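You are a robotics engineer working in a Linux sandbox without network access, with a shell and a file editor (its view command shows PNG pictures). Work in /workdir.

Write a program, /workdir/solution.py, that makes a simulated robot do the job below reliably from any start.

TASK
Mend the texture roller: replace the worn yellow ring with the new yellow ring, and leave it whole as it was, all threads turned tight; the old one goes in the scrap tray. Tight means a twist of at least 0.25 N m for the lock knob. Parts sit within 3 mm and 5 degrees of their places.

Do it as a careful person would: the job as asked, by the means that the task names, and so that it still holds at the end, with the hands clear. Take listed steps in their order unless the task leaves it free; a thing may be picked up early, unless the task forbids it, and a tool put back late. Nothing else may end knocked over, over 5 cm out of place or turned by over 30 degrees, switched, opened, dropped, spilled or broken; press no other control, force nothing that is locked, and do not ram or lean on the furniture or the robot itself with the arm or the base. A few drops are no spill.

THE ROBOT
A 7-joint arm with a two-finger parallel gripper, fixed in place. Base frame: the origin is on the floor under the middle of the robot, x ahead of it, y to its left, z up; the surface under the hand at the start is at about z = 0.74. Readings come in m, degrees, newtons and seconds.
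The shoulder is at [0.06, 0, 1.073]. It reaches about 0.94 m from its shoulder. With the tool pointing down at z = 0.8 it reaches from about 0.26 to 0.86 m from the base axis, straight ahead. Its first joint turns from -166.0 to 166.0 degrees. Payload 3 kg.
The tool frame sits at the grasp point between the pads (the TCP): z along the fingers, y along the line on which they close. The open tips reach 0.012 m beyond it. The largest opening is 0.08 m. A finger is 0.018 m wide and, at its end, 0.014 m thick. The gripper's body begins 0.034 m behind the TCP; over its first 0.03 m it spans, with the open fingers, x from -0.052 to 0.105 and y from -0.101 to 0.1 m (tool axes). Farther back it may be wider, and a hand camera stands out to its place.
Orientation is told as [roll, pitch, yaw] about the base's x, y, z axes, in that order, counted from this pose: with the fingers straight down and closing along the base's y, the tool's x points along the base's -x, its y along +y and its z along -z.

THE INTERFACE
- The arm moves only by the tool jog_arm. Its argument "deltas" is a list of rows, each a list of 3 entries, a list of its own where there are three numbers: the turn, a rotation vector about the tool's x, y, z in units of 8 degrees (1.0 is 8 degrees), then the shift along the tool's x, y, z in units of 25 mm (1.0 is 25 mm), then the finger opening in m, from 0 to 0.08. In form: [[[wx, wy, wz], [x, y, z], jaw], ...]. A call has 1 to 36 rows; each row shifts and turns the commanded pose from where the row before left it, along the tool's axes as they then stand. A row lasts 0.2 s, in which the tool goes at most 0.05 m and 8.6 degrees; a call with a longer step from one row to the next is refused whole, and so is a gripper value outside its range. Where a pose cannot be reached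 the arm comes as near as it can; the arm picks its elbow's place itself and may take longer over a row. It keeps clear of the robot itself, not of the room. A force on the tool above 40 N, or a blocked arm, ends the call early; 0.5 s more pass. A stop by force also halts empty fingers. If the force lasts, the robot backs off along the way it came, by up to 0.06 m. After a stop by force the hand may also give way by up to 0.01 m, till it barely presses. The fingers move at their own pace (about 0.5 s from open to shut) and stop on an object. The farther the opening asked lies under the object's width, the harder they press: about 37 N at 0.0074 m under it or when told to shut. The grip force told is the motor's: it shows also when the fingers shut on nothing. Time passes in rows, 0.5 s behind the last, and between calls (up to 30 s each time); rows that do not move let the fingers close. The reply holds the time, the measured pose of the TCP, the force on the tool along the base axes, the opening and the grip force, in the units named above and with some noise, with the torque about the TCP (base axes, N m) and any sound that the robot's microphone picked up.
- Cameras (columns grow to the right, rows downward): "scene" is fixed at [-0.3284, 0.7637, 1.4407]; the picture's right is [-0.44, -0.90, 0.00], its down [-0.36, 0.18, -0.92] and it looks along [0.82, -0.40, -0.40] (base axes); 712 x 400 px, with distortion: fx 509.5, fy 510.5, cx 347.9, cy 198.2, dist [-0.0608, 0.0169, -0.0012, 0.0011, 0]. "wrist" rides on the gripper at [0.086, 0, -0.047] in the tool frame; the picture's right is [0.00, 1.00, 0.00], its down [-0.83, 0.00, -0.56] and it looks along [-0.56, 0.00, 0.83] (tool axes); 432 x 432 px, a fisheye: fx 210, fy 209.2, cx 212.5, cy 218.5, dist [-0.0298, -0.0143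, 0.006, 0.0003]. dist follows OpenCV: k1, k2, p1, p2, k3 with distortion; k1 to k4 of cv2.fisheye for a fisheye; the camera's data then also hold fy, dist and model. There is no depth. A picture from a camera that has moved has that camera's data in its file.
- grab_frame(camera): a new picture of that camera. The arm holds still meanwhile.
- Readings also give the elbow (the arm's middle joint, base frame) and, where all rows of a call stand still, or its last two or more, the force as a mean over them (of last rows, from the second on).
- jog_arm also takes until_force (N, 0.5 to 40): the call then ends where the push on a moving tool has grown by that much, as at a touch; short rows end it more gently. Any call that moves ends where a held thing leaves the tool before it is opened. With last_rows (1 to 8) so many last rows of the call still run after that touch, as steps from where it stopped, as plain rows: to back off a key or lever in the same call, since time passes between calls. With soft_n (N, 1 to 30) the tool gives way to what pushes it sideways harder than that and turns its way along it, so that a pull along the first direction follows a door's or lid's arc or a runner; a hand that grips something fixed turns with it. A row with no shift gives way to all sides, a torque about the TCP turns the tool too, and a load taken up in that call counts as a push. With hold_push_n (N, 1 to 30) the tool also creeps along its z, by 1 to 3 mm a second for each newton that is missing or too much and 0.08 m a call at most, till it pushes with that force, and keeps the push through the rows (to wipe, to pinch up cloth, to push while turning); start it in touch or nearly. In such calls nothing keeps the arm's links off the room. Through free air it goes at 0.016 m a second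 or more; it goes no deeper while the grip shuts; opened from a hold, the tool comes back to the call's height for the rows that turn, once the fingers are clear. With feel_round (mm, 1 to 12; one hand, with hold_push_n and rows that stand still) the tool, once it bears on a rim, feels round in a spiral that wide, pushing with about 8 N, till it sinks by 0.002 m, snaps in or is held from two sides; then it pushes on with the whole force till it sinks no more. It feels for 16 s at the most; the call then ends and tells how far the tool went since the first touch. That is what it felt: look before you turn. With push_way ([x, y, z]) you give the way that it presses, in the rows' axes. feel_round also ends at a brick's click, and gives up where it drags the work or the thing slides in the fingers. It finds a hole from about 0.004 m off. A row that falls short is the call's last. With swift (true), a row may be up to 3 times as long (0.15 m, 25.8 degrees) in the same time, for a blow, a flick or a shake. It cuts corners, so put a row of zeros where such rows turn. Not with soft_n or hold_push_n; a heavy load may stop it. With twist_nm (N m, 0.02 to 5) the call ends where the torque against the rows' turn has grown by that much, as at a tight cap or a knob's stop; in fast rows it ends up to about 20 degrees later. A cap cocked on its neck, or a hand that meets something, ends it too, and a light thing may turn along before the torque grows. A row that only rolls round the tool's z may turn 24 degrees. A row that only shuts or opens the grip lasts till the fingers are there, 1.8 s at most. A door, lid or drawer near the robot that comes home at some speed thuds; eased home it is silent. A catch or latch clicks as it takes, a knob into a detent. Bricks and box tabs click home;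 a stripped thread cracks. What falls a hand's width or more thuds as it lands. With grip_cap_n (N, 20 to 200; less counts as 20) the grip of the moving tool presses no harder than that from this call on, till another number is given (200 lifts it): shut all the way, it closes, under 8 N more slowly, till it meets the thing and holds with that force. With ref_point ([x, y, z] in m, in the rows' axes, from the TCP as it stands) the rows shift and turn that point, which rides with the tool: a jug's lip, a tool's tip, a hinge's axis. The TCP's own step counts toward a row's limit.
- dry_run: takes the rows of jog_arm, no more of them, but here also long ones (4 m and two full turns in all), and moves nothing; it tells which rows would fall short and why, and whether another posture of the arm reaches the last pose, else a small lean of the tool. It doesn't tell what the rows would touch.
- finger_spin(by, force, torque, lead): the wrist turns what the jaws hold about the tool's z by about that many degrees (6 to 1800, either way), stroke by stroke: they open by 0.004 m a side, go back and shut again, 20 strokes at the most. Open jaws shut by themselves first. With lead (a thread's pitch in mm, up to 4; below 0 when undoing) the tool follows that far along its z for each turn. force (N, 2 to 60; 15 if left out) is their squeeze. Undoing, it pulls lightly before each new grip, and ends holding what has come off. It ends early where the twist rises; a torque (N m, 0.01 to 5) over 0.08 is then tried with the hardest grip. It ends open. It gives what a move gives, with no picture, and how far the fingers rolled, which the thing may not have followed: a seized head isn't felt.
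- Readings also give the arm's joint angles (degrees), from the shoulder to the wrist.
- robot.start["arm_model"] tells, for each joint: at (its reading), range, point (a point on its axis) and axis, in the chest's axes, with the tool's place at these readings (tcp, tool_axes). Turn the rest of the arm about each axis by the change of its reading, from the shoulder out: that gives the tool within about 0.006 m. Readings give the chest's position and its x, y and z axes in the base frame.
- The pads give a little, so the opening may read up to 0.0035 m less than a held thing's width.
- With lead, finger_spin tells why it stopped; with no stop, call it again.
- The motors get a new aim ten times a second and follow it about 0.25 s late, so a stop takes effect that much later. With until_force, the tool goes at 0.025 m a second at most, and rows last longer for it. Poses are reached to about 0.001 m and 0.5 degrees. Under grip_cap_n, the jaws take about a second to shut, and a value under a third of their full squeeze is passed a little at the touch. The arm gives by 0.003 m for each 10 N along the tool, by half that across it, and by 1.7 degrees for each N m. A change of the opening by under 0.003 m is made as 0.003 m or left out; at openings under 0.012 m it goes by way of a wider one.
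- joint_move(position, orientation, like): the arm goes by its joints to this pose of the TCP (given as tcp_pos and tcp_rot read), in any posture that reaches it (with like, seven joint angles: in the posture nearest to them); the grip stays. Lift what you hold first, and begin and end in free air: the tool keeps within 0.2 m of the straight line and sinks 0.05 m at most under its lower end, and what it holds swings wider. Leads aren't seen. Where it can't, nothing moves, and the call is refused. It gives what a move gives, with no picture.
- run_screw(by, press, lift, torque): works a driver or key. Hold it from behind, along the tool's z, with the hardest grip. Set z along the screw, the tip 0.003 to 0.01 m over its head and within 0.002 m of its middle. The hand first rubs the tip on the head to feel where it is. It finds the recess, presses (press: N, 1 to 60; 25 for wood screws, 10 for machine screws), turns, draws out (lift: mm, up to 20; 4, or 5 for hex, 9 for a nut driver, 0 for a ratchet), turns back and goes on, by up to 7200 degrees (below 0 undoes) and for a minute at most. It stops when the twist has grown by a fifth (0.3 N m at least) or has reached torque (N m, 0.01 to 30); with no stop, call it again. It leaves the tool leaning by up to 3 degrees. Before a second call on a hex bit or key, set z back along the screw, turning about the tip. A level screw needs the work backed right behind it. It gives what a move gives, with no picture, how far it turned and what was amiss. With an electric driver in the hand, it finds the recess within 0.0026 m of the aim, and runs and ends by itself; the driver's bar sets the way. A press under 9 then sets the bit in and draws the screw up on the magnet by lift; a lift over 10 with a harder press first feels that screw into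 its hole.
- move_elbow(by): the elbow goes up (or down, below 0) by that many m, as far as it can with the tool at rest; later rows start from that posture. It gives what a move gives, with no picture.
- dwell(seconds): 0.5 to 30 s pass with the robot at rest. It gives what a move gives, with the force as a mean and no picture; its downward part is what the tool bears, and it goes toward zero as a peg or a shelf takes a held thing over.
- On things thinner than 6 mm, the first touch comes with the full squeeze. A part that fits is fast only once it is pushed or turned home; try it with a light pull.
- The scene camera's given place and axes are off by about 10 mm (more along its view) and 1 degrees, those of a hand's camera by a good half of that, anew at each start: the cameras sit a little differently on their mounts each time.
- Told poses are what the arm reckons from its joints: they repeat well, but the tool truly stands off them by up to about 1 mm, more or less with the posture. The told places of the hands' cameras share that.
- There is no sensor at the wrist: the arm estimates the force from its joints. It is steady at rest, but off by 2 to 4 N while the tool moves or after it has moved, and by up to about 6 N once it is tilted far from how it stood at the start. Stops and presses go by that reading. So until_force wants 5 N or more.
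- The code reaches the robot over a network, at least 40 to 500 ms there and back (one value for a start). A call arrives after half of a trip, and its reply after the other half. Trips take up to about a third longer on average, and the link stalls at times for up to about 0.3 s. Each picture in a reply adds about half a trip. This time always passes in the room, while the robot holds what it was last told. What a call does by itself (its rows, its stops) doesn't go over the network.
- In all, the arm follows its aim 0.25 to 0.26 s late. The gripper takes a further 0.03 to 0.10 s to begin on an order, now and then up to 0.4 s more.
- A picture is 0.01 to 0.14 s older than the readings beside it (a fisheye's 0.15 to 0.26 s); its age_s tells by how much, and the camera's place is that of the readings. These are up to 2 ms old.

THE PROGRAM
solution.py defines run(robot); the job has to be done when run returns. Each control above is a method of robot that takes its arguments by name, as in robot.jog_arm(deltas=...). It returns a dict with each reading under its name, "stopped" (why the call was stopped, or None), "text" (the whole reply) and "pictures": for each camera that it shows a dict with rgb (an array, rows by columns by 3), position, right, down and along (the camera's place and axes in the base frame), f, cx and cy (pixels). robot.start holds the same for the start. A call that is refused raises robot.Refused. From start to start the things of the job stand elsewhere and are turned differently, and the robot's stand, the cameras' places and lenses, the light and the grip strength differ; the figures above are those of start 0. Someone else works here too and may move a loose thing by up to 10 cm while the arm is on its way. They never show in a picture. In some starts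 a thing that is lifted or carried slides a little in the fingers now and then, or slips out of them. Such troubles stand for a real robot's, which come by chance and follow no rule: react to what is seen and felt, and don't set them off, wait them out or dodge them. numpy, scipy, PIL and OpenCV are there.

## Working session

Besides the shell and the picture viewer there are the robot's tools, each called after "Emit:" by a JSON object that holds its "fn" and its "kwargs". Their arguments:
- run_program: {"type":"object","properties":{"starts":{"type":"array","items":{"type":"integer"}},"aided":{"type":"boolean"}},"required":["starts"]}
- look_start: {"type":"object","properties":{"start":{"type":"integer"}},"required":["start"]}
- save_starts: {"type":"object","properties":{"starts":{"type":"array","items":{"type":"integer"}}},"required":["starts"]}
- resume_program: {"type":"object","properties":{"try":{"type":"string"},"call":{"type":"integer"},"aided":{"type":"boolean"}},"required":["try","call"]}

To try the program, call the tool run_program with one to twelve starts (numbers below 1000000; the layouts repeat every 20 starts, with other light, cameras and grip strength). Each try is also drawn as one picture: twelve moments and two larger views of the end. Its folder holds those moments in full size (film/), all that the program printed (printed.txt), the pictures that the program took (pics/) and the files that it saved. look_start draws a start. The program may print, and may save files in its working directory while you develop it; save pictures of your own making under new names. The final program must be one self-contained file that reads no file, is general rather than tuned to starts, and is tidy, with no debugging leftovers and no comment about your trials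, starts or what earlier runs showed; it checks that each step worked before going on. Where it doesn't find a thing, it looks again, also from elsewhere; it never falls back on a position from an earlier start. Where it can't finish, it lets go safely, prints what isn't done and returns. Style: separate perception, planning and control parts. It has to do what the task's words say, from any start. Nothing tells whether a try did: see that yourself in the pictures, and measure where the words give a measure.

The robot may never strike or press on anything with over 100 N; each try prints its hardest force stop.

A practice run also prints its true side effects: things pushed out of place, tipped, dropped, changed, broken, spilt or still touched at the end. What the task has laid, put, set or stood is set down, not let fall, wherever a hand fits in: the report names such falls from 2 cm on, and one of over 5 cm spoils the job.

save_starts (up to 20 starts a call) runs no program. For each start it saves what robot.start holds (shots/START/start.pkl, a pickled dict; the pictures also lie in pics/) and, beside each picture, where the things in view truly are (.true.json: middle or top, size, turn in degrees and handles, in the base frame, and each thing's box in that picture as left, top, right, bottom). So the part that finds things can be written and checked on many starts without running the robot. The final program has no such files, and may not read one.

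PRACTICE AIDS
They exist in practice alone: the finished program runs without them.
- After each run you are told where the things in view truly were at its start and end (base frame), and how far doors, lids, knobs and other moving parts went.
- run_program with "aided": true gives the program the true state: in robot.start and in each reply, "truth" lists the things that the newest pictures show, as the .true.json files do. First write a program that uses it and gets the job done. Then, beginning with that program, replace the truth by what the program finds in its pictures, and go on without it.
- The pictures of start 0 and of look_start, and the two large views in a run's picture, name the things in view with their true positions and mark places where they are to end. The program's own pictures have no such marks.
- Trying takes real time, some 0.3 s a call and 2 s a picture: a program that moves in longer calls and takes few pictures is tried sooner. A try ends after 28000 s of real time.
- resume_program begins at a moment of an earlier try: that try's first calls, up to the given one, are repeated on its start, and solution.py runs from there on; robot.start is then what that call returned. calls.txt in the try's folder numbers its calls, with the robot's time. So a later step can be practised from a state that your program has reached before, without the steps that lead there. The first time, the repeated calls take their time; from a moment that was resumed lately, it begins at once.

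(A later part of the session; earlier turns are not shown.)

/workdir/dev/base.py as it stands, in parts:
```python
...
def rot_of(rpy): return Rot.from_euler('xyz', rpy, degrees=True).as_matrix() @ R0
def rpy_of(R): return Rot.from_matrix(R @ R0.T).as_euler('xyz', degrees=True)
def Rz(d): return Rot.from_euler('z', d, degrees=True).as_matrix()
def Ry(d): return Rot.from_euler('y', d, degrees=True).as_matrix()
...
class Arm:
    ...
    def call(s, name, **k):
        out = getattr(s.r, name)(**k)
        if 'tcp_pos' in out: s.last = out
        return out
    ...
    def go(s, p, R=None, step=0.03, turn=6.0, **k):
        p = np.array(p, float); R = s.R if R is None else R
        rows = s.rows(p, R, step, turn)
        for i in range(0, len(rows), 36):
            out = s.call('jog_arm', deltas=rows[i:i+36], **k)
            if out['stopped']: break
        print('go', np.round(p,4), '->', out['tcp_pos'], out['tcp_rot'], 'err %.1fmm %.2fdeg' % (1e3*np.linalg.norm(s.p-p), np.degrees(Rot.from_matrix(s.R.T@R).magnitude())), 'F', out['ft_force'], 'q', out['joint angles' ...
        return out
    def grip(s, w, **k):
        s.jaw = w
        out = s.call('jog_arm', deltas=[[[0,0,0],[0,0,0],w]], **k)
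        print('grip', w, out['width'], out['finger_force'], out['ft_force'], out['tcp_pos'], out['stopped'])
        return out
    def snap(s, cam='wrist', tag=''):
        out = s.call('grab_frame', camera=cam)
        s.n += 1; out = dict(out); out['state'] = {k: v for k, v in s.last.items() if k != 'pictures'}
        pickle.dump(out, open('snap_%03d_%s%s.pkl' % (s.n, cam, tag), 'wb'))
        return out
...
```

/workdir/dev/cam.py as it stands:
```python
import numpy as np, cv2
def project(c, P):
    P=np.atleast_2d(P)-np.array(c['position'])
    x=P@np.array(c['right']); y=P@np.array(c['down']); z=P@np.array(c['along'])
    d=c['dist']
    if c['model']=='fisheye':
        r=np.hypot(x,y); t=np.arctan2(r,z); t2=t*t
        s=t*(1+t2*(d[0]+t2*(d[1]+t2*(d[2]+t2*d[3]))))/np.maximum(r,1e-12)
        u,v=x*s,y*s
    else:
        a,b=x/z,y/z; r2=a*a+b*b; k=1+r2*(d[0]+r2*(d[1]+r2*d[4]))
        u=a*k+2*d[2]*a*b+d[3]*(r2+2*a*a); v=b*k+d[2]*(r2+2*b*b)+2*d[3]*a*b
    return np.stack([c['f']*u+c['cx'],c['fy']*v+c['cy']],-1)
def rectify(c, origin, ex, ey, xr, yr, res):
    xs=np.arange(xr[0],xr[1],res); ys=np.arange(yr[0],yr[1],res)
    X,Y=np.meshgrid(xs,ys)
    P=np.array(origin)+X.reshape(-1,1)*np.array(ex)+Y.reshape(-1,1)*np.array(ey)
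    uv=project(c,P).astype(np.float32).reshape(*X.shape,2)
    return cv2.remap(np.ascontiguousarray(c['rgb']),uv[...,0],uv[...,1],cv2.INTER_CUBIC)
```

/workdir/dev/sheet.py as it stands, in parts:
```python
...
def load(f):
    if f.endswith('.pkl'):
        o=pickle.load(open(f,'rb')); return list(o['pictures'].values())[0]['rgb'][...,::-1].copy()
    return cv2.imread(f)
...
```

View /workdir/view/z.png

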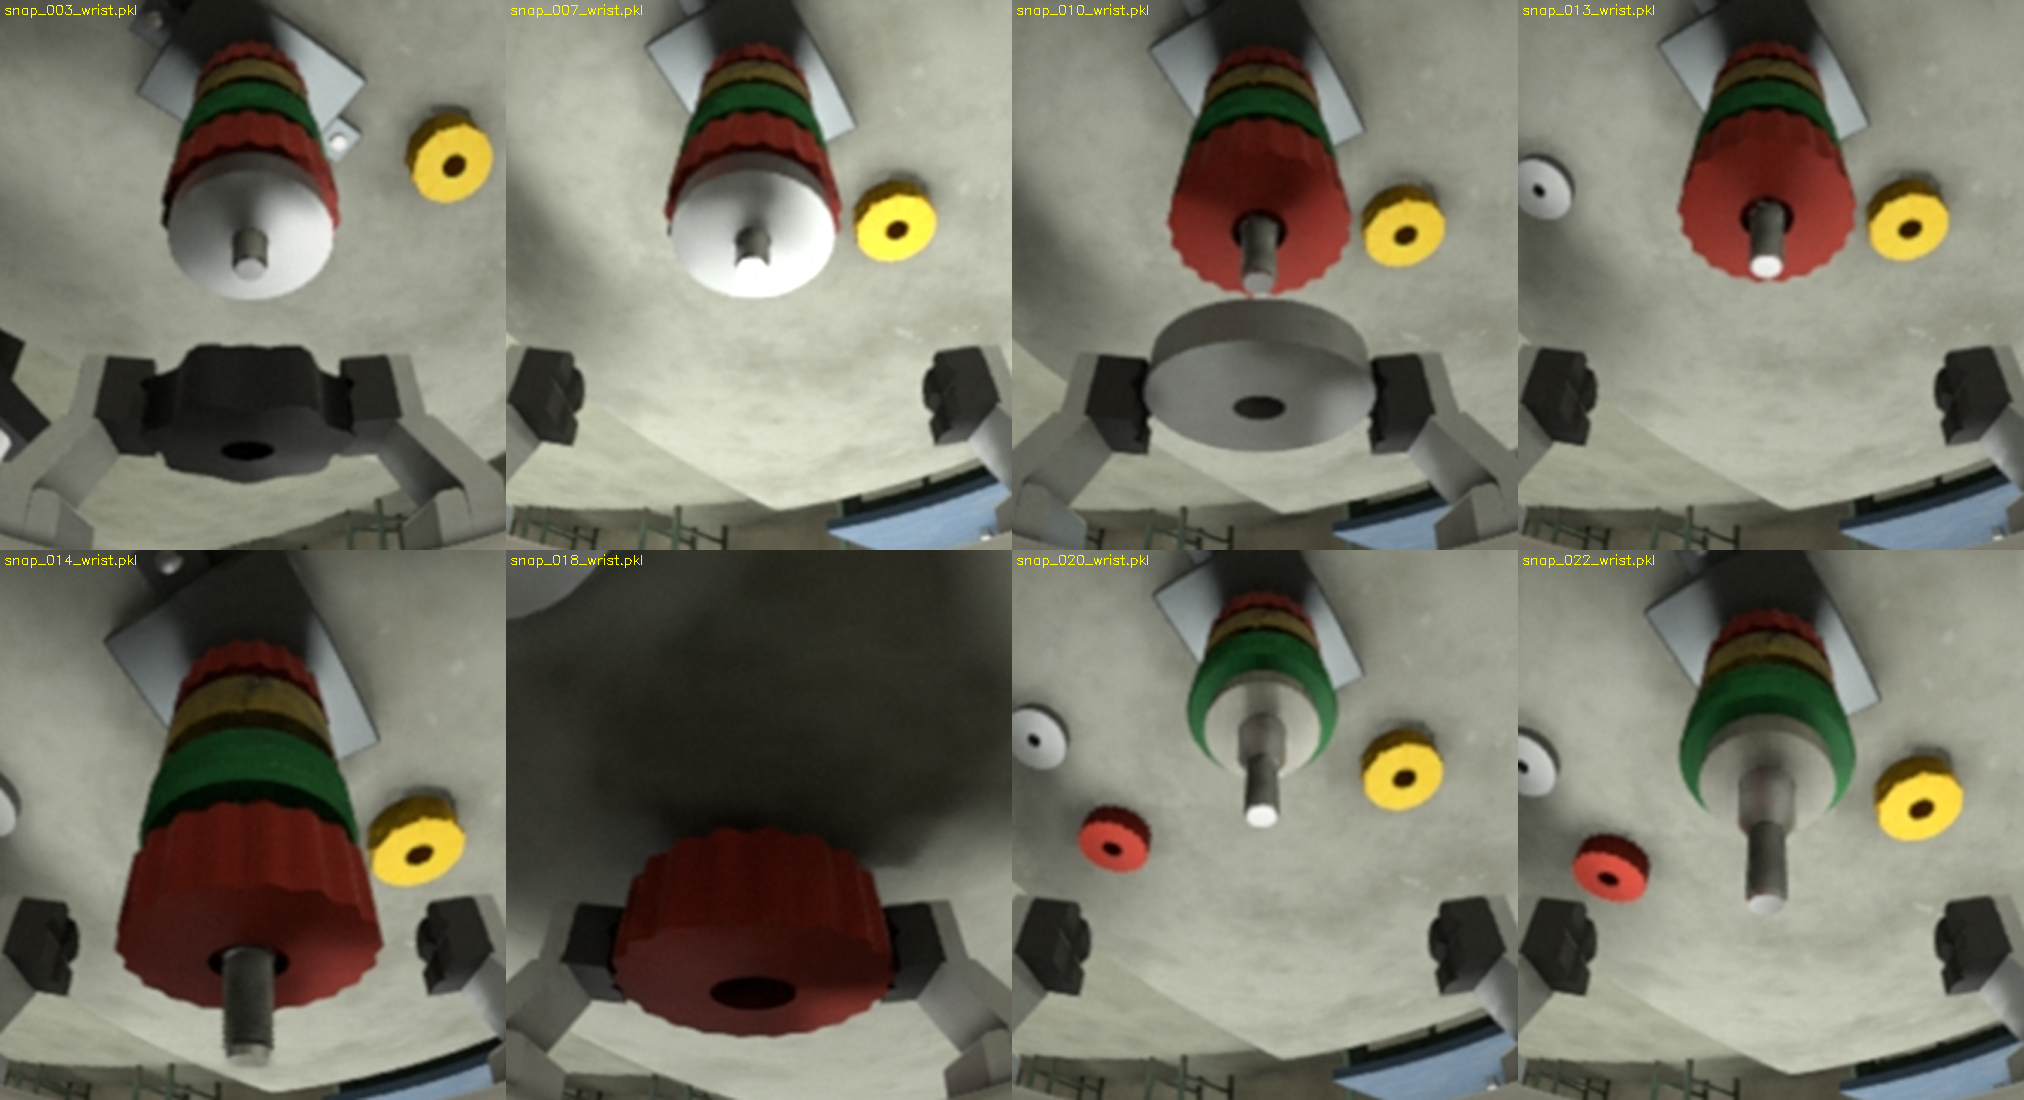

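```bash
cd /workdir; cat > dev/kin.py <<'EOF'
import numpy as np
from scipy.spatial.transform import Rotation as Rot
def turn(axis, ang):
    K = np.array([[0,-axis[2],axis[1]],[axis[2],0,-axis[0]],[-axis[1],axis[0],0]])
    return np.eye(3) + np.sin(ang)*K + (1-np.cos(ang))*K@K
class Kin:
    def __init__(s, start):
        m = start['arm_model']; c = np.array(start['chest position'])
        s.at = np.radians(m['at']); s.lim = np.radians(m['range'])
        s.pt = np.array(m['point']) + c; s.ax = np.array(m['axis']); s.ax /= np.linalg.norm(s.ax,axis=1)[:,None]
        s.p = np.array(m['tcp']) + c; s.R = Rot.from_matrix(np.array(m['tool_axes']).T).as_matrix()
    def fk(s, q):
        R = np.eye(3); t = np.zeros(3); pts=[]; axs=[]
        for i in range(7):
            pts.append(R@s.pt[i]+t); axs.append(R@s.ax[i])
            Q = turn(s.ax[i], q[i]-s.at[i]); t = t + R@(s.pt[i]-Q@s.pt[i]); R = R@Q
        return R@s.p+t, R@s.R, np.array(pts), np.array(axs)
EOF
python3 -c "
import sys,glob; sys.path.insert(0,'dev')
from cam import *; from base import *; from kin import *
st=pickle.load(open('shots/9/start.pkl','rb')); k=Kin(st)
for f in sorted(glob.glob('runs/003_start9/snap*.pkl'))[::2]:
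    s=pickle.load(open(f,'rb'))['state']
    p,R,pts,axs=k.fk(np.radians(s['joint angles']))
    print(np.round((p-s['tcp_pos'])*1e3,1), np.round(np.degrees(Rot.from_matrix(R.T@rot_of(s['tcp_rot'])).as_rotvec()),2), np.round(pts[3]-s['elbow'],4))
np.set_printoptions(precision=4,suppress=True)
p,R,pts,axs=k.fk(np.radians([0,0,0,90,0,90,0])); print(p,R,pts,axs,sep='\n')
"

```

```text
[-0.2  0.2 -0.1] [ 0.04  0.05 -0.05] [ 0.0002 -0.0003 -0.0005]
[-0.7  0.3 -0.2] [0.01 0.03 0.1 ] [-0.0003  0.0008  0.0004]
[ 0.2 -0.3  0.2] [0.   0.04 0.02] [-0.0001 -0.0001 -0.0005]
[-0.3  0.4 -0.1] [-0.04 -0.03  0.03] [ 0.0002 -0.0002  0.0004]
[-0.3  0.2 -0. ] [-0.02 -0.03  0.08] [0.0003 0.0003 0.0002]
[-0.5  0.6  0. ] [-0.09 -0.07  0.09] [ 0.0002  0.0001 -0.0003]
[-0.3 -0.1  0.4] [0.04 0.   0.04] [-0.0002 -0.0001  0.0007]
[-0.1 -0.2 -0. ] [0.02 0.13 0.11] [ 0.0002  0.0005 -0.0001]
[-0.2 -0.2 -0.9] [-0.06  0.03 -0.05] [-0.0001  0.0003 -0.0003]
[ 0.1 -0.1 -0.2] [-0.06  0.03  0.04] [ 0.0003  0.0005 -0.0003]
[-0.5  0.  -0.3] [-0.07  0.02  0.05] [-0.0005  0.0004 -0.0003]
[0.2 0.3 0.4] [-0.01 -0.01  0.08] [-0.0001  0.0003 -0.    ]
[ 0.6145 -0.      1.2644]
[[-1.      0.     -0.0002]
 [ 0.      1.     -0.0001]
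 [ 0.0002 -0.0001 -1.    ]]
[[ 0.0601  0.      1.073 ]
 [ 0.0601  0.      1.073 ]
 [ 0.0601 -0.      1.389 ]
 [ 0.1426  0.      1.389 ]
 [ 0.5266 -0.      1.4715]
 [ 0.5266 -0.      1.4715]
 [ 0.6146  0.      1.3644]]
[[ 0.      0.      1.    ]
 [-0.0001  1.      0.    ]
 [ 0.      0.      1.    ]
 [ 0.0001  1.     -0.    ]
 [ 1.     -0.0001 -0.0001]
 [ 0.      1.     -0.    ]
 [-0.0002 -0.0001 -1.    ]]
```

```bash
cd /workdir; cat > dev/t_pinv.py <<'EOF'
import sys,re; sys.path.insert(0,'dev')
from cam import *; from base import *; from kin import *
np.set_printoptions(precision=1,suppress=True)
st=pickle.load(open('shots/9/start.pkl','rb')); k=Kin(st)
L=[]
for f in ('runs/002_start9/printed.txt',):
    for l in open(f):
        m=re.search(r'-> (\[.*?\]) (\[.*?\]).* q (\[.*?\])',l)
        if m: L.append([np.array(eval(x)) for x in m.groups()])
q=np.radians(st['joint angles'])
def follow(q,p1,R1,n=30):
    p0,Ra,_,_=k.fk(q); rv=Rot.from_matrix(Ra.T@R1).as_rotvec()
    for i in range(1,n+1):
        pt=p0+(p1-p0)*i/n; Rt=Ra@Rot.from_rotvec(rv*i/n).as_matrix()
        for _ in range(3):
            p,R,pts,axs=k.fk(q); J=np.vstack([np.cross(axs,p-pts).T,axs.T])
            e=np.r_[pt-p,Rot.from_matrix(Rt@R.T).as_rotvec()]
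            q=q+np.linalg.pinv(J)@e
    return q
for p,r,qq in L:
    print(np.degrees(follow(q,p,rot_of(r))),qq); q=np.radians(qq)
EOF
python3 dev/t_pinv.py
```

```text
[ -0.5 -17.3  -2.3 143.7  -0.7  53.5  -2. ] [ -0.5 -17.2  -2.3 143.6  -0.7  53.6  -2.1]
[ -0.3 -19.4  -2.5 141.   -0.9  58.4  -3.8] [ -0.3 -19.3  -2.5 141.   -0.9  58.5  -3.7]
[ 12.4 -20.  -14.4 141.   -6.   58.6 -89.9] [ 12.3 -19.9 -14.3 141.   -5.9  58.6 -89.9]
[  4.9 -19.6  -7.4 141.1  -2.8  58.2 -40.4] [  4.8 -19.6  -7.3 141.   -2.7  58.3 -40.4]
[28.  24.9 14.1 96.5 -6.8 59.5  3.9] [27.7 25.  14.4 96.5 -7.  59.5  4.1]
[28.1 29.2 13.7 99.5 -8.4 52.4  4.9] [28.1 29.2 13.7 99.5 -8.4 52.4  5. ]
[28.6 32.6 13.  99.9 -9.3 48.6  6. ] [28.6 32.7 13.  99.8 -9.3 48.7  6.1]
```

```bash
cd /workdir; cat > dev/model.py <<'EOF'
import numpy as np
from scipy.spatial.transform import Rotation as Rot
def unit(v):
    v = np.asarray(v, float)
    return v / np.linalg.norm(v, axis=-1, keepdims=True)

def chain(a, b, radius, n):
    return np.c_[np.linspace(a, b, n), np.full(n, radius)]

def prism(outline, half_y, step=0.012):
    """Surface points of an x-z outline that is drawn out along y."""
    outline = np.array(outline, float)
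    rim = np.vstack([np.linspace(a, b, int(np.linalg.norm(b - a) / step) + 1, endpoint=False)
                     for a, b in zip(outline, np.roll(outline, -1, 0))])
    inner = (rim + rim.mean(0)) / 2
    pts = [(x, y, z, 0) for y in np.linspace(-half_y, half_y, int(2 * half_y / step) + 2) for x, z in rim]
    return np.array(pts + [(x, y, z, 0) for y in (-half_y, half_y) for x, z in inner[::2]])

HAND = np.vstack([
    prism([(-.018, -.035), (.018, -.035), (.031, -.085), (.029, -.104), (-.029, -.104), (-.031, -.085)], .102, 0.017),
    prism([(-.052, -.042), (-.029, -.042), (-.029, -.085), (-.052, -.085)], .022, 0.022),
    prism([(.108, -.065), (.083, -.084), (.071, -.064), (.095, -.044)], .016, 0.017),
    chain((.03, 0, -.09), (.08, 0, -.072), .007, 5),
    chain((0, 0, -.125), (0, 0, -.16), .046, 2),
    chain((-.013, -.068, -.122), (.013, -.068, -.122), .024, 2),
    chain((0, .05, -.113), (0, .092, -.113), .018, 3)])
WRIST = np.vstack([   # x from the wrist centre to the last axis, y along the sixth axis, z along the tool
    chain((.088, 0, .03), (.088, 0, -.04), .048, 3),
    chain((0, -.01, 0), (.044, -.01, 0), .05, 2)])
FOREARM = np.vstack([  # y along the sixth axis, z along the forearm, from the wrist centre
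    chain((0, .03, 0), (0, .08, 0), .056, 3),
    chain((0, .09, -.05), (0, .075, -.15), .037, 4),
    chain((0, .045, -.18), (0, 0, -.23), .058, 2),
    chain((0, 0, -.28), (0, 0, -.34), .065, 2)])

class Kinematics:
    def __init__(self, start):
        m, chest = start['arm_model'], np.array(start['chest position'])
        self.at, self.limits = np.radians(m['at']), np.radians(m['range'])
        self.points, self.axes = np.array(m['point']) + chest, unit(m['axis'])
        self.tcp = np.array(m['tcp']) + chest
        self.tool = Rot.from_matrix(np.array(m['tool_axes']).T).as_matrix()
        self.cross = np.array([np.cross(np.eye(3), a) for a in self.axes])
    def forward(self, q):
        q = np.atleast_2d(q); n = len(q)
        R, t = np.tile(np.eye(3), (n, 1, 1)), np.zeros((n, 3))
        points, axes = np.empty((n, 7, 3)), np.empty((n, 7, 3))
        for i, K in enumerate(self.cross):
            points[:, i], axes[:, i] = R @ self.points[i] + t, R @ self.axes[i]
            a = (q[:, i] - self.at[i])[:, None, None]
            R = R @ (np.eye(3) + np.sin(a) * K + (1 - np.cos(a)) * (K @ K))
            t = points[:, i] - R @ self.points[i]
        return R @ self.tcp + t, R @ self.tool, points, axes
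    def solve(self, q, p, R, rounds=40, margin=0.0):
        q = np.array(np.atleast_2d(q))
        for k in range(rounds + 1):
            at, has, points, axes = self.forward(q)
            e = np.c_[p - at, Rot.from_matrix(R @ has.transpose(0, 2, 1)).as_rotvec()]
            miss = np.linalg.norm(e * [1, 1, 1, .2, .2, .2], axis=1)
            if k == rounds or miss.max() < 2e-5:
                return q, miss
            Jt = np.concatenate([np.cross(axes, at[:, None] - points), axes], 2)
            dq = (Jt @ np.linalg.solve(Jt.transpose(0, 2, 1) @ Jt + 1e-5 * np.eye(6), e[..., None]))[..., 0]
            dq /= np.maximum(1, np.abs(dq).max(1, keepdims=True) / 0.3)
            q = np.clip(q + dq, self.limits[:, 0] + margin, self.limits[:, 1] - margin)
    def body(self, q, jaw=0.08):
        p, R, points, axes = self.forward(q)
        centre, six = points[:, 5], axes[:, 5]
        wrist = np.stack([np.cross(axes[:, 6], six), six, axes[:, 6]], 2)
        fore = np.stack([np.cross(six, axes[:, 4]), six, axes[:, 4]], 2)
        fingers = np.vstack([chain((0, s * (jaw / 2 + .007), .003), (0, s * (jaw / 2 + .016), -.028), .011, 3) for s in (-1, 1)])
        parts = [(p, R, fingers), (p, R, HAND), (centre, wrist, WRIST), (centre, fore, FOREARM),
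                 (points[:, 3], np.stack([axes[:, 3]] * 3, 2), chain((-.055, 0, 0), (.055, 0, 0), .07, 2))]
        return (np.concatenate([o[:, None] + s[:, :3] @ F.transpose(0, 2, 1) for o, F, s in parts], 1),
                np.concatenate([s[:, 3] for _, _, s in parts]))
EOF
cat > dev/t_ov.py <<'EOF'
import sys; sys.path.insert(0,'dev')
from cam import *; from base import *; from model import *
def overlay(c,k,q,shift=(0,0),sc=2):
    im=cv2.resize(c['rgb'][...,::-1].copy(),None,fx=sc,fy=sc,interpolation=cv2.INTER_CUBIC)
    P,r=k.body(np.radians(q)); P=P[0]; uv=project(c,P)+shift; d=(P-c['position'])@c['along']
    for (u,v),rr,dd in zip(uv,r,d): cv2.circle(im,(int(u*sc),int(v*sc)),max(1,int(rr/dd*c['f']*sc)),(0,0,255) if rr==0 else (0,200,0),1)
    return im
ims=[]
for i in (0,12,17):
    st=pickle.load(open(f'shots/{i}/start.pkl','rb')); k=Kinematics(st)
    ims.append(overlay(st['pictures']['scene'],k,st['joint angles'])[:450,500:])
st=pickle.load(open(f'shots/9/start.pkl','rb')); k=Kinematics(st)
c=pickle.load(open('runs/002_start9/snap_001_scene.pkl','rb'))['pictures']['scene']
ims.append(overlay(c,k,[-0.3, -19.3, -2.5, 141.0, -0.9, 58.5, -3.7],(-24,2))[:450,100:1024])
c=pickle.load(open('runs/002_start9/snap_002_scene.pkl','rb'))['pictures']['scene']
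ims.append(overlay(c,k,[12.3, -19.9, -14.3, 141.0, -5.9, 58.6, -89.9],(-24,2))[:450,100:1024])
o=pickle.load(open('runs/003_start9/snap_021_scene.pkl','rb'))
ims.append(overlay(o['pictures']['scene'],k,o['state']['joint angles'],(-18,2))[:450,100:1024])
cv2.imwrite('view/z.png',np.vstack([np.hstack(ims[i:i+2]) for i in (0,2,4)]))
print(len(HAND))
EOF
python3 dev/t_ov.py
```

```text
351
```

View /workdir/view/z.png

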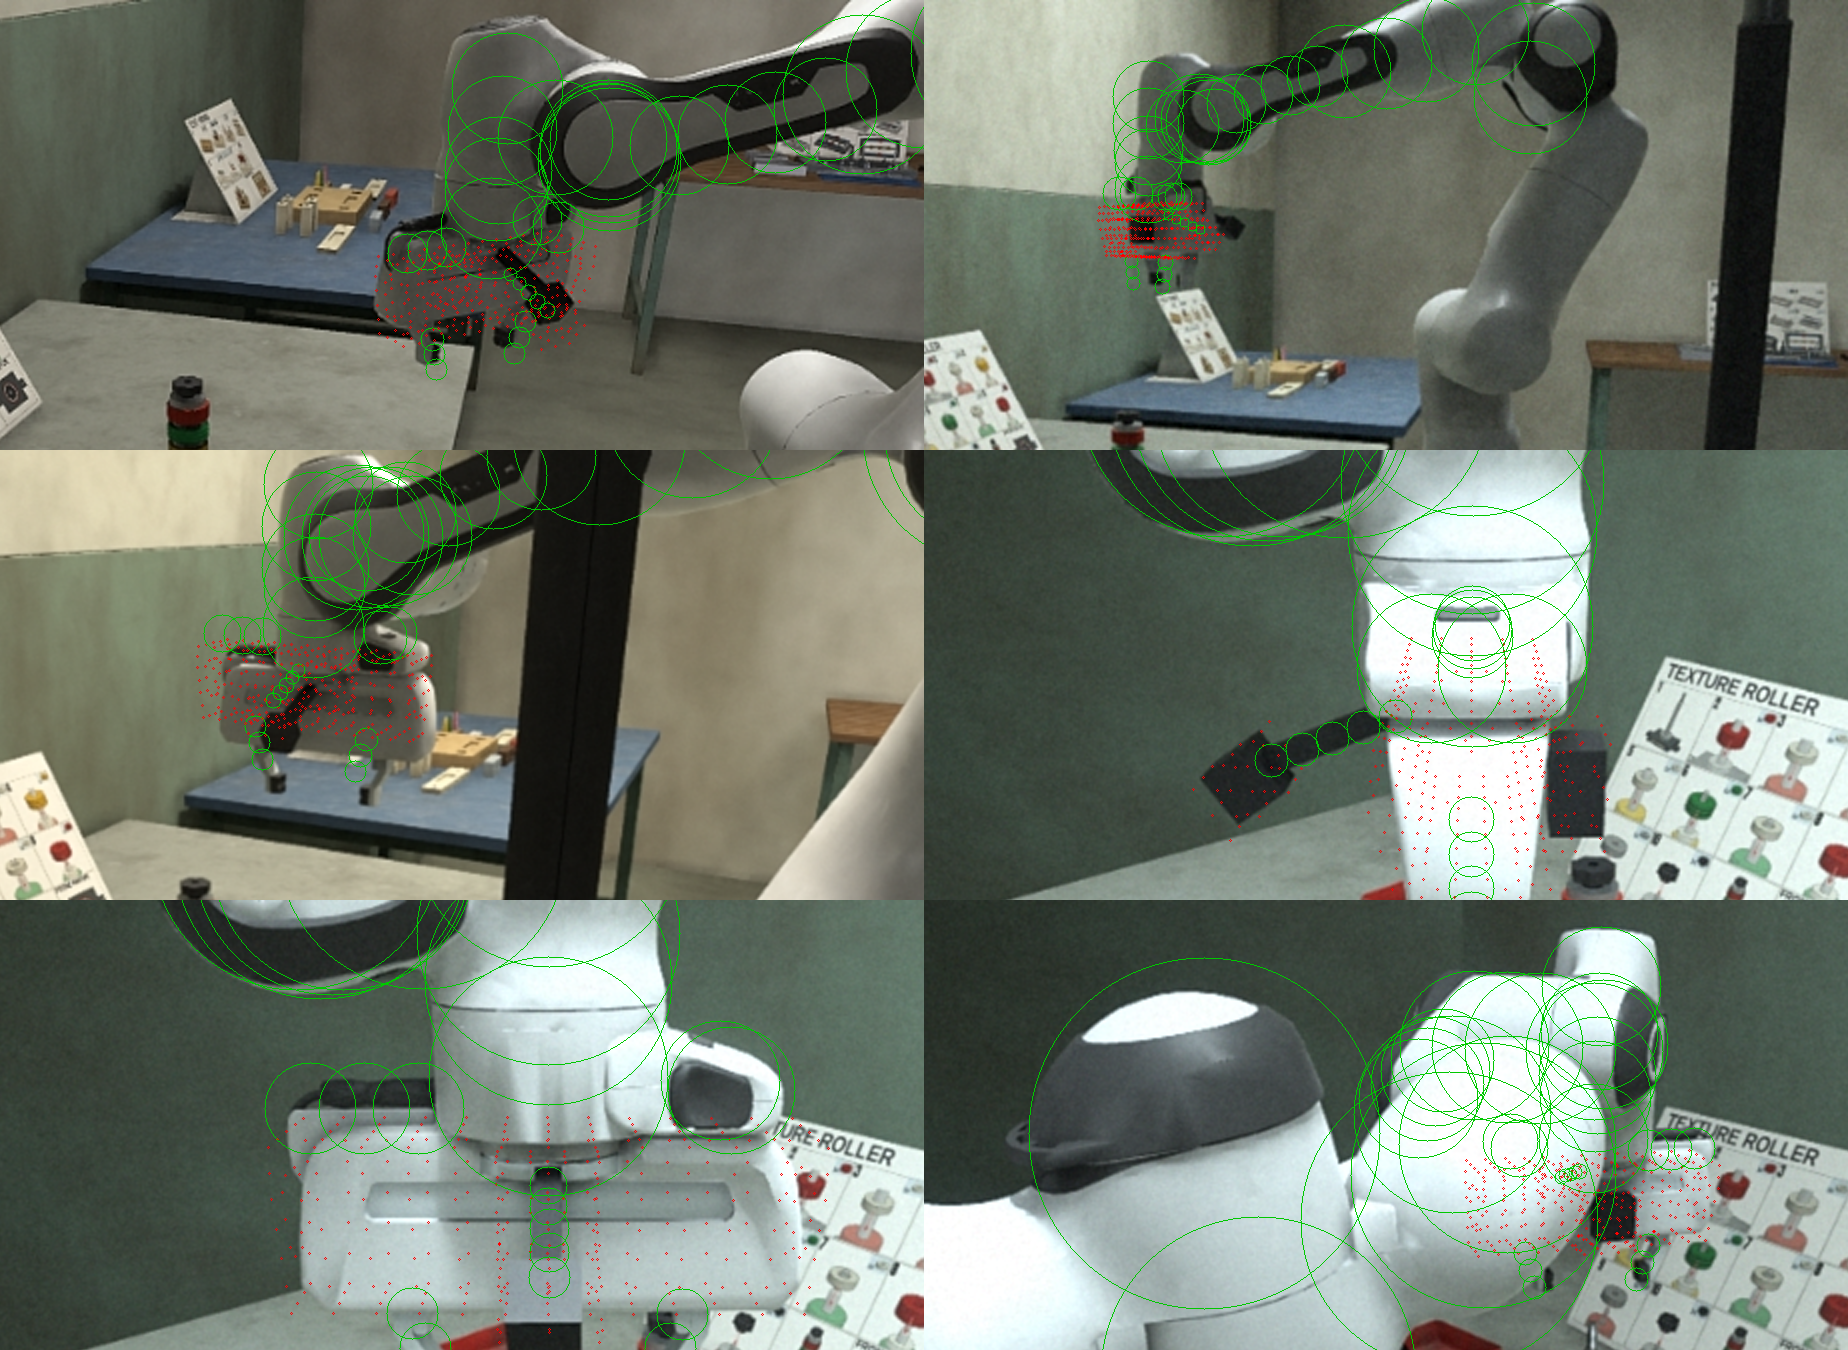

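```bash
cd /workdir; cat > dev/t_search.py <<'EOF'
import sys,json,time; sys.path.insert(0,'dev')
from cam import *; from base import *; from model import *
np.set_printoptions(precision=3,suppress=True,linewidth=200)
T=0.74
def hand(heading,lean):  # fingers point toward heading, camera on upper side if lean>0
    return Rz(heading)@Ry(-lean)@np.diag([1.,-1,-1])
def cyl(P,c,r,top): return np.hypot(np.maximum(np.hypot(P[...,0]-c[0],P[...,1]-c[1])-r,0),np.maximum(P[...,2]-top,0))
def box(P,c,F,half): return np.linalg.norm(np.maximum(np.abs((P-c)@F)-half,0),axis=-1)
def layout(i):
    t={}
    for cam in('scene','wrist'):
        for x in json.load(open(f'shots/{i}/pics/000_{cam}.true.json'))['things']: t.setdefault(x['name'],x)
    return t
def clear(k,q,roller,yaw,tray,full,jaw=0.07):
    P,r=k.body(q,jaw); F=Rz(yaw)
    d=[cyl(P,roller,0.028,0.873 if full else 0.795),cyl(P,roller,0.022 if full else 0.008,0.903 if full else 0.895),
       box(P,np.r_[roller[:2],T],F,[0.055,0.04,0.016]),box(P,np.r_[roller[:2],T],F,[0.08,0.015,0.012]),box(P,np.r_[tray[:2],T],F,[0.06,0.06,0.034])]
    Fc=Rz(yaw-10)@Rot.from_euler('x',-27,degrees=True).as_matrix()
    c=np.r_[roller[:2],T]+F@[-0.05,0.205,0]+Fc@[0,0,0.1485]
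    d.append(box(P,c,Fc,[0.21,0.002,0.1485]))
    d=(np.min(d,0)-r).min(1)
    tb=(P[...,2]-T-r)[:,6:].min(1)
    return d,tb
if __name__=='__main__':
  for i in range(20):
    st=pickle.load(open(f'shots/{i}/start.pkl','rb')); k=Kinematics(st); t=layout(i)
    if 'new yellow ring' not in t: continue
    ring=np.array(t['new yellow ring']['centre']); roller=np.array(t['lock knob']['centre']); yaw=t['lock knob']['yaw']; tray=t['scrap tray'].get('top')
    b=np.degrees(np.arctan2(ring[1],ring[0]-0.06)); dist=np.hypot(ring[1],ring[0]-0.06)
    if dist<0.79: continue
    C=[]
    for lean in (-20,0,15,25,35,42,48):
        for dh in range(-180,180,15):
            for q3 in (-50,0,50):
                R=hand(b+dh,lean); ahead=0.003 if lean>0 else 0
                p=ring-ahead*Rz(b+dh)[:,0]; p[2]=T+0.002+0.012*np.cos(np.radians(lean))+0.009*abs(np.sin(np.radians(lean)))
                C.append((lean,dh,q3,p,R,[b-q3*0.7,50,q3,60,0,60,(-180-dh+45)%360-45-180 if True else 0]))
    seeds=np.array([c[5] for c in C],float); seeds[:,6]=(-180-np.array([c[1] for c in C])+225)%360-225
    t0=time.time()
    q,miss=k.solve(np.radians(seeds),np.array([c[3] for c in C]),np.array([c[4] for c in C]),60,0.05)
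    ok=miss<3e-4
    print('start',i,'dist %.3f'%dist,'ok',ok.sum(),'t',time.time()-t0)
    for full in (True,False):
        d,tb=clear(k,q,roller,yaw,tray,full); s=np.where(ok&(tb>0.003),d,-1)
        for j in np.argsort(-s)[:3]: print('  full',full,C[j][:3],'clear %.3f table %.3f'%(d[j],tb[j]),np.degrees(q[j]).round())
EOF
python3 dev/t_search.py
```

```text
start 0 dist 0.878 ok 33 t 0.398770809173584
  full True (35, 0, -50) clear 0.016 table 0.022 [  30.   83.  -13.   42.   23.   21. -190.]
  full True (35, 0, 0) clear 0.012 table 0.022 [  23.   82.    0.   43.    0.   19. -180.]
  full True (42, 0, -50) clear 0.006 table 0.013 [  29.   82.   -8.   47.   20.    9. -192.]
  full False (35, 0, -50) clear 0.029 table 0.022 [  30.   83.  -13.   42.   23.   21. -190.]
  full False (35, 0, 0) clear 0.026 table 0.022 [  23.   82.    0.   43.    0.   19. -180.]
  full False (35, 0, 50) clear 0.019 table 0.022 [  17.   83.   13.   42.  -23.   21. -170.]
start 1 dist 0.795 ok 254 t 0.20246315002441406
  full True (0, -90, 50) clear 0.040 table 0.049 [ 55.  80.  22.  38. -24.  65. -84.]
  full True (35, 75, -50) clear 0.040 table 0.022 [59. 73. -4. 51. 47. 59. 74.]
  full True (35, 75, 0) clear 0.040 table 0.022 [47. 74. 19. 53. 20. 53. 81.]
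  full False (25, 75, -50) clear 0.041 table 0.033 [63. 73. -9. 51. 40. 58. 80.]
  full False (25, 75, 0) clear 0.041 table 0.033 [51. 73. 14. 53. 15. 53. 88.]
  full False (25, 75, 50) clear 0.041 table 0.033 [ 41.  77.  35.  53. -11.  53.  98.]
start 5 dist 0.815 ok 151 t 0.2061176300048828
  full True (15, 0, -50) clear 0.007 table 0.043 [  83.   70.  -19.   60.   26.   38. -191.]
  full True (35, -75, 50) clear 0.002 table 0.022 [ 86.  88. -27.  28.  -9.  64. -88.]
  full True (35, -75, 0) clear 0.002 table 0.022 [ 86.  90. -32.  26.  -3.  64. -89.]
  full False (15, 0, -50) clear 0.023 table 0.043 [  83.   70.  -19.   60.   26.   38. -191.]
  full False (15, 0, 0) clear 0.017 table 0.043 [  71.   68.    0.   61.   -0.   36. -180.]
  full False (15, -15, 0) clear 0.015 table 0.043 [  73.   69.   -3.   60.   -3.   37. -161.]
start 10 dist 0.878 ok 33 t 0.3301827907562256
  full True (42, 15, -50) clear -0.019 table 0.013 [  59.   83.   21.   47.   -5.   12. -206.]
  full True (42, 15, 0) clear -0.019 table 0.013 [  59.   83.   21.   47.   -5.   12. -206.]
  full True (42, 15, 50) clear -0.019 table 0.013 [  56.   85.   26.   47.  -16.   12. -200.]
  full False (42, 15, 0) clear -0.002 table 0.013 [  59.   83.   21.   47.   -5.   12. -206.]
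  full False (42, 15, -50) clear -0.002 table 0.013 [  59.   83.   21.   47.   -5.   12. -206.]
  full False (42, 15, 50) clear -0.002 table 0.013 [  56.   85.   26.   47.  -16.   12. -200.]
start 15 dist 0.880 ok 33 t 0.34645771980285645
  full True (42, -30, -50) clear 0.000 table 0.013 [ -48.   91.  -38.   36.   11.   25. -132.]
  full True (42, -30, 0) clear 0.000 table 0.013 [ -54.   88.  -23.   36.  -13.   26. -124.]
  full True (42, -30, 50) clear 0.000 table 0.013 [ -60.   87.   -7.   34.  -35.   28. -118.]
  full False (35, 15, 50) clear 0.011 table 0.022 [ -74.   87.   25.   37.  -17.   25. -198.]
  full False (35, 15, 0) clear 0.011 table 0.022 [ -68.   85.   10.   38.    6.   24. -206.]
  full False (35, 15, -50) clear 0.011 table 0.022 [ -68.   85.   10.   38.    6.   24. -206.]
```

```bash
cd /workdir; cat > dev/t_search2.py <<'EOF'
import sys,json,time; sys.path.insert(0,'dev')
from t_search import *
rng=np.random.default_rng(0)
def poses(ring,b,X,mode):
    dh,lean,roll,ah,up=X.T[:5]
    R=Rot.from_euler('ZYX',np.c_[b+dh,-lean,roll],degrees=True).as_matrix()@np.diag([1.,-1,-1])
    f=np.c_[np.cos(np.radians(b+dh)),np.sin(np.radians(b+dh)),0*dh]
    l=np.radians(lean)
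    if mode=='grip':
        low=0.012*np.cos(l)+0.009*np.abs(np.sin(l))+0.04*np.abs(np.sin(np.radians(roll)))
        p=ring-ah[:,None]*f; p[:,2]=T+low+up
    else:
        corner=R@np.array([0,0,0.012])
        radial=Rz(b)[:,0]
        p=ring-0.017*radial-corner; p[:,2]=T+0.02-corner[:,2]+0.009*np.abs(np.sin(l))+0.012*np.abs(np.sin(np.radians(roll)))
    return p,R
for i in (0,4,5,10,15,18):
    st=pickle.load(open(f'shots/{i}/start.pkl','rb')); k=Kinematics(st); t=layout(i)
    ring=np.array(t['new yellow ring']['centre']); roller=np.array(t['lock knob']['centre']); yaw=t['lock knob']['yaw']; tray=t['scrap tray'].get('top')
    b=np.degrees(np.arctan2(ring[1],ring[0]-0.06))
    for mode in ('grip','press'):
      for full in (True,False):
        lo=np.array([-180,-25,-5 if mode=='grip' else -45,0,0.002,-90]); hi=np.array([180,52,5 if mode=='grip' else 45,0.008,0.008,90])
        X=rng.uniform(lo,hi,(1500,6)); 
        seeds=np.c_[b-X[:,5]*0.7,0*X[:,0]+60,X[:,5],0*X[:,0]+60,0*X[:,0],0*X[:,0]+50,(-180-X[:,0]+225)%360-225]; q=np.radians(seeds)
        for it in range(6):
            p,R=poses(ring,b,X,mode); q,miss=k.solve(q,p,R,30,0.05)
            d,tb=clear(k,q,roller,yaw,tray,full,0.07 if mode=='grip' else 0); s=np.minimum(d,tb*3)-10*miss-(np.degrees(q[:,3])<33)*0.1
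            o=np.argsort(-s)[:30]; best=(X[o[0]],d[o[0]],tb[o[0]],miss[o[0]],q[o[0]])
            idx=np.repeat(o,15); sig=np.ones(len(idx)); sig[::15]=0
            X=np.clip(X[idx]+rng.normal(size=(len(idx),6))*(hi-lo)*[0.02,0.05,0.1,0.2,0.2,0]*sig[:,None],lo,hi); q=q[idx]+rng.normal(size=(len(idx),7))*0.15*sig[:,None]
        print(i,mode,'full' if full else 'bare',best[0][:5],'clear %.3f table %.3f miss %.4f'%best[1:4],np.degrees(best[4]).round())
EOF
python3 dev/t_search2.py
```

```text
0 grip full [ 5.495 27.026 -5.     0.007  0.007] clear 0.026 table 0.037 miss 0.0000 [  34.   87.  -29.   34.   34.   36. -192.]
0 grip bare [ 6.316 32.972 -4.009  0.007  0.008] clear 0.039 table 0.031 miss 0.0000 [  35.   82.  -22.   45.   35.   24. -200.]
0 press full [ 32.934  16.946 -26.951   0.002   0.002] clear 0.047 table 0.019 miss 0.0000 [  35.   75.  -18.   54.   -3.   27. -196.]
0 press bare [ 59.215   9.52  -21.412   0.005   0.006] clear 0.050 table 0.029 miss 0.0000 [ 38.  80. -30.  45.  35.  38. 112.]
4 grip full [-151.718    3.374   -5.       0.002    0.008] clear 0.031 table 0.049 miss 0.0000 [-62.  59.  -4.  73.   8.  55. -33.]
4 grip bare [-146.409    4.429    5.       0.001    0.007] clear 0.035 table 0.048 miss 0.0000 [-41.  61. -30.  78.  26.  50. -44.]
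4 press full [-154.875    6.058  -29.652    0.001    0.008] clear 0.041 table 0.015 miss 0.0000 [-76.  67.   9.  55.  14.  79. -35.]
4 press bare [-156.788    3.433  -23.465    0.004    0.005] clear 0.047 table 0.027 miss 0.0000 [-103.   79.   59.   65.  -41.   74.  -12.]
5 grip full [ 2.181  5.12  -4.477  0.007  0.007] clear 0.029 table 0.048 miss 0.0000 [  85.   78.  -30.   44.   29.   58. -189.]
5 grip bare [170.381  -7.644   3.119   0.006   0.006] clear 0.036 table 0.048 miss 0.0000 [ 80.  83. -25.  33.  23.  60.   6.]
5 press full [ 47.969 -19.055 -28.267   0.002   0.004] clear 0.041 table 0.016 miss 0.0000 [  75.   69.    5.   54.  -46.   58. -202.]
5 press bare [-174.298    0.637   29.916    0.004    0.007] clear 0.047 table 0.016 miss 0.0000 [ 79.  80.  -4.  34. -28.  70.  12.]
10 grip full [14.094 35.31   1.04   0.008  0.002] clear -0.014 table 0.022 miss 0.0000 [  50.   89.   42.   43.  -45.   26. -187.]
10 grip bare [17.603 36.525 -0.056  0.003  0.007] clear 0.004 table 0.025 miss 0.0000 [  48.   94.   54.   39.  -57.   29. -189.]
10 press full [-14.888  17.284  34.644   0.006   0.005] clear 0.011 table 0.006 miss 0.0000 [  58.   83.   18.   35.   22.   46. -196.]
10 press bare [-14.767  17.     33.303   0.005   0.002] clear 0.024 table 0.008 miss 0.0000 [  49.   90.   49.   35.  -18.   46. -184.]
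15 grip full [17.338 31.451 -4.812  0.001  0.008] clear 0.008 table 0.033 miss 0.0000 [ -68.   86.   11.   33.   -7.   29. -198.]
15 grip bare [17.667 27.698 -5.     0.007  0.008] clear 0.025 table 0.037 miss 0.0000 [ -71.   86.   19.   33.  -19.   35. -194.]
15 press full [ 66.763  -5.324 -25.281   0.006   0.004] clear 0.041 table 0.023 miss 0.0000 [-46.  89. -47.  34.  36.  46. 112.]
15 press bare [ 65.774  -4.84  -25.42    0.002   0.008] clear 0.043 table 0.023 miss 0.0000 [-47.  88. -44.  34.  33.  46. 114.]
18 grip full [171.578 -10.237  -5.      0.      0.008] clear 0.010 table 0.047 miss 0.0000 [ 19.  62. -27.  77.  43.  40. -15.]
18 grip bare [169.422 -12.067  -5.      0.      0.008] clear 0.013 table 0.047 miss 0.0000 [  9.  58. -13.  80.  25.  32.  -5.]
18 press full [168.799 -17.009 -27.942   0.008   0.002] clear 0.034 table 0.017 miss 0.0000 [  9.  53. -16.  87.  70.  38. -47.]
18 press bare [150.927  -4.905 -29.777   0.      0.007] clear 0.034 table 0.015 miss 0.0000 [-22.  55.  21.  90.  22.  24.  -2.]
```

Emit:
{"fn": "look_start", "kwargs": {"start": 13}}

```text
t: 0.0
tcp_pos: [-0.1136, 0.4498, 1.0859]
tcp_rot: [0.0, 0.0, 0.1]
ft_force: [0.0, 0.0, 0.0]
ft_torque: [0.0, 0.0, 0.0]
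width: 0.0799
finger_force: 0.0
joint angles: [79.0, -13.8, 30.3, 129.5, 7.8, 62.7, 104.9]
elbow: [0.018, 0.0021, 1.3971]
chest position: [0.0001, 0.0, 1.073]
chest axes: [[1.0, 0.0004, 0.0], [-0.0004, 1.0, 0.0], [0.0, 0.0, 1.0]]
pictures: runs/004_start13/pics/000_scene.png, runs/004_start13/pics/000_wrist.png
```

```bash
cd /workdir; python3 -c "
import cv2,numpy as np
a=cv2.imread('runs/004_start13/pics/000_scene.png')[130:330,190:490]
b=cv2.imread('shots/13/pics/000_scene.png')[190:300,310:420]
c=cv2.imread('shots/13/pics/000_wrist.png')[240:350,240:350]
cv2.imwrite('view/z.png',np.hstack([cv2.resize(a,(750,500)),cv2.resize(b,(500,500),interpolation=cv2.INTER_CUBIC),cv2.resize(c,(500,500),interpolation=cv2.INTER_CUBIC)]))
"
```

```text
(no output)
```

View /workdir/view/z.png

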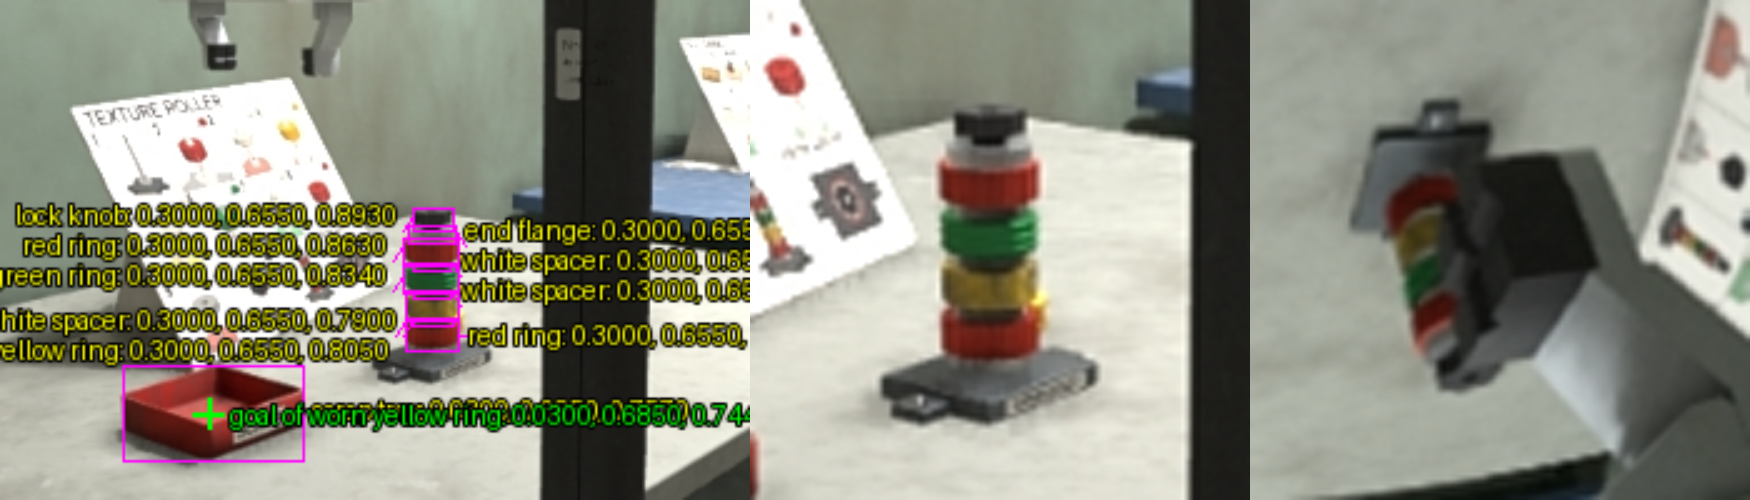

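```bash
cd /workdir; cat runs/003_start9/calls.txt | sed -n 15,32p | tr '\n' ';'; cat dev/base.py dev/model.py > solution.py; cat >> solution.py <<'EOF'
def short(o):
    return '; '.join(l for l in o['text'].split('\n') if not l.startswith(('chest','elbow','joint')))
def show(o, *names):
    print('   ', [(t['name'][:6], t.get('centre'), t['yaw'], t.get('tilt')) for t in o['truth'] if 'centre' in t and (t['name'] in names)])
def hand(heading,lean): return Rz(heading)@Ry(-lean)@np.diag([1.,-1,-1])
ALL=('end flange','red ring','white spacer','green ring','worn yellow ring')
def run(robot):
    a = Arm(robot)
    a.call('dwell', seconds=0.5)
    k = np.array([0.5692, 0.4278, 0])
    H = 20; L = 46
    f = Rz(H)[:,0]; s = Rz(H)[:,1]; Z=np.array([0,0,1.])
    a.go([0.45,0.35,1.0])
    o = a.call('joint_move', position=list(k-0.003*f+0.96*Z), orientation=list(rpy_of(hand(H,L))), like=[38,20,0,110,0,0,-160]); print(short(o), o['joint angles'])
    for d in ([0,0,0],[0,0,0],[10,0,0],[-10,0,0],[10,0,0],[-10,0,0],[0.3,0,0],[0.3,0,0],[0.3,0,0],[-0.3,0,0],[-0.3,0,0],[-0.3,0,0],[0,0,10],[0,0,-10],[0,0.3,0],[0,0.3,0],[0,-0.3,0],[0,-0.3,0]):
        o = a.call('jog_arm', deltas=[[[0,0,0], list(a.R.T@np.array(d)/25), 0.08]]); print(d, o['t'], o['tcp_pos'], o['tcp_rot'], o['ft_force'])
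    low = 0.012*np.cos(np.radians(L))+0.009*np.sin(np.radians(L))
    R = hand(H,L)
    spots = [k+0.13*s-0.05*f, k+0.13*s-0.13*f, k-0.16*s-0.02*f, k-0.16*s-0.10*f, k-0.16*s-0.18*f]
    spots = [k+0.14*s+0.05*f, k+0.14*s-0.03*f, k-0.15*s-0.02*f, k-0.15*s-0.10*f, k-0.15*s-0.18*f]
    for (foot, up), spot in zip(((0.873,0.0015),(0.853,0.004),(0.844,0.0015),(0.824,0.004),(0.815,0.0015)), spots):
        g = k-0.003*f+(foot+low+up)*Z
        a.go([g[0],g[1],0.93], R); a.snap()
        a.go(g, R, step=0.005, until_force=6); a.go(g, R); a.snap()
        a.grip(0.0, grip_cap_n=40); a.snap()
        a.go([g[0],g[1],0.897+low+up+0.008], R, step=0.005, until_force=12); show(a.snap(), *ALL)
        a.go([g[0],g[1],g[2]-0.003], R, step=0.005, until_force=6)
        a.go([g[0],g[1],0.897+low+up+0.008], R, step=0.005, until_force=12)
        a.go([spot[0],spot[1],a.p[2]], R); a.go([spot[0],spot[1],0.77], R)
        a.go([spot[0],spot[1],0.745], R, step=0.002, until_force=6); a.snap()
        a.grip(0.075); a.snap(); a.go(a.p+0.02*Z, R); a.snap(); a.go([spot[0],spot[1],0.93], R); show(a.snap(), *ALL)
    g = k-0.003*f+(0.795+low+0.004)*Z
    a.go([g[0],g[1],0.93], R); a.snap()
    a.go(g, R, step=0.005, until_force=6); a.snap()
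    print('probe down'); a.go(g-0.02*Z, R, step=0.002, until_force=6); a.snap(); a.go(g, R)
    print('probe fwd'); a.go(g+0.02*f, R, step=0.002, until_force=6); a.snap(); a.go(g, R)
    print('probe back'); a.go(g-0.02*f, R, step=0.002, until_force=6); a.snap(); a.go(g, R)
    a.go([g[0],g[1],0.93], R)
EOF
```

```text
15 75.4 s dwell;16 150.0 s finger_spin;17 150.3 s grab_frame;18 196.1 s finger_spin;19 196.4 s grab_frame;20 198.8 s jog_arm;21 199.1 s grab_frame;22 202.1 s jog_arm;23 202.5 s grab_frame;24 205.6 s jog_arm;25 207.6 s jog_arm;26 207.9 s grab_frame;27 210.9 s jog_arm;28 212.2 s jog_arm;29 213.4 s jog_arm;30 213.7 s grab_frame;31 215.8 s jog_arm;32 218.3 s jog_arm;
```

```bash
cd /workdir; sed -i 's/    spots = \[k+0.14\*s+0.05.*/    spots = [k-0.29*s+0.05*f, k-0.29*s-0.03*f, k-0.15*s-0.02*f, k-0.15*s-0.10*f, k-0.29*s-0.11*f]/' solution.py
```

```text
(no output)
```

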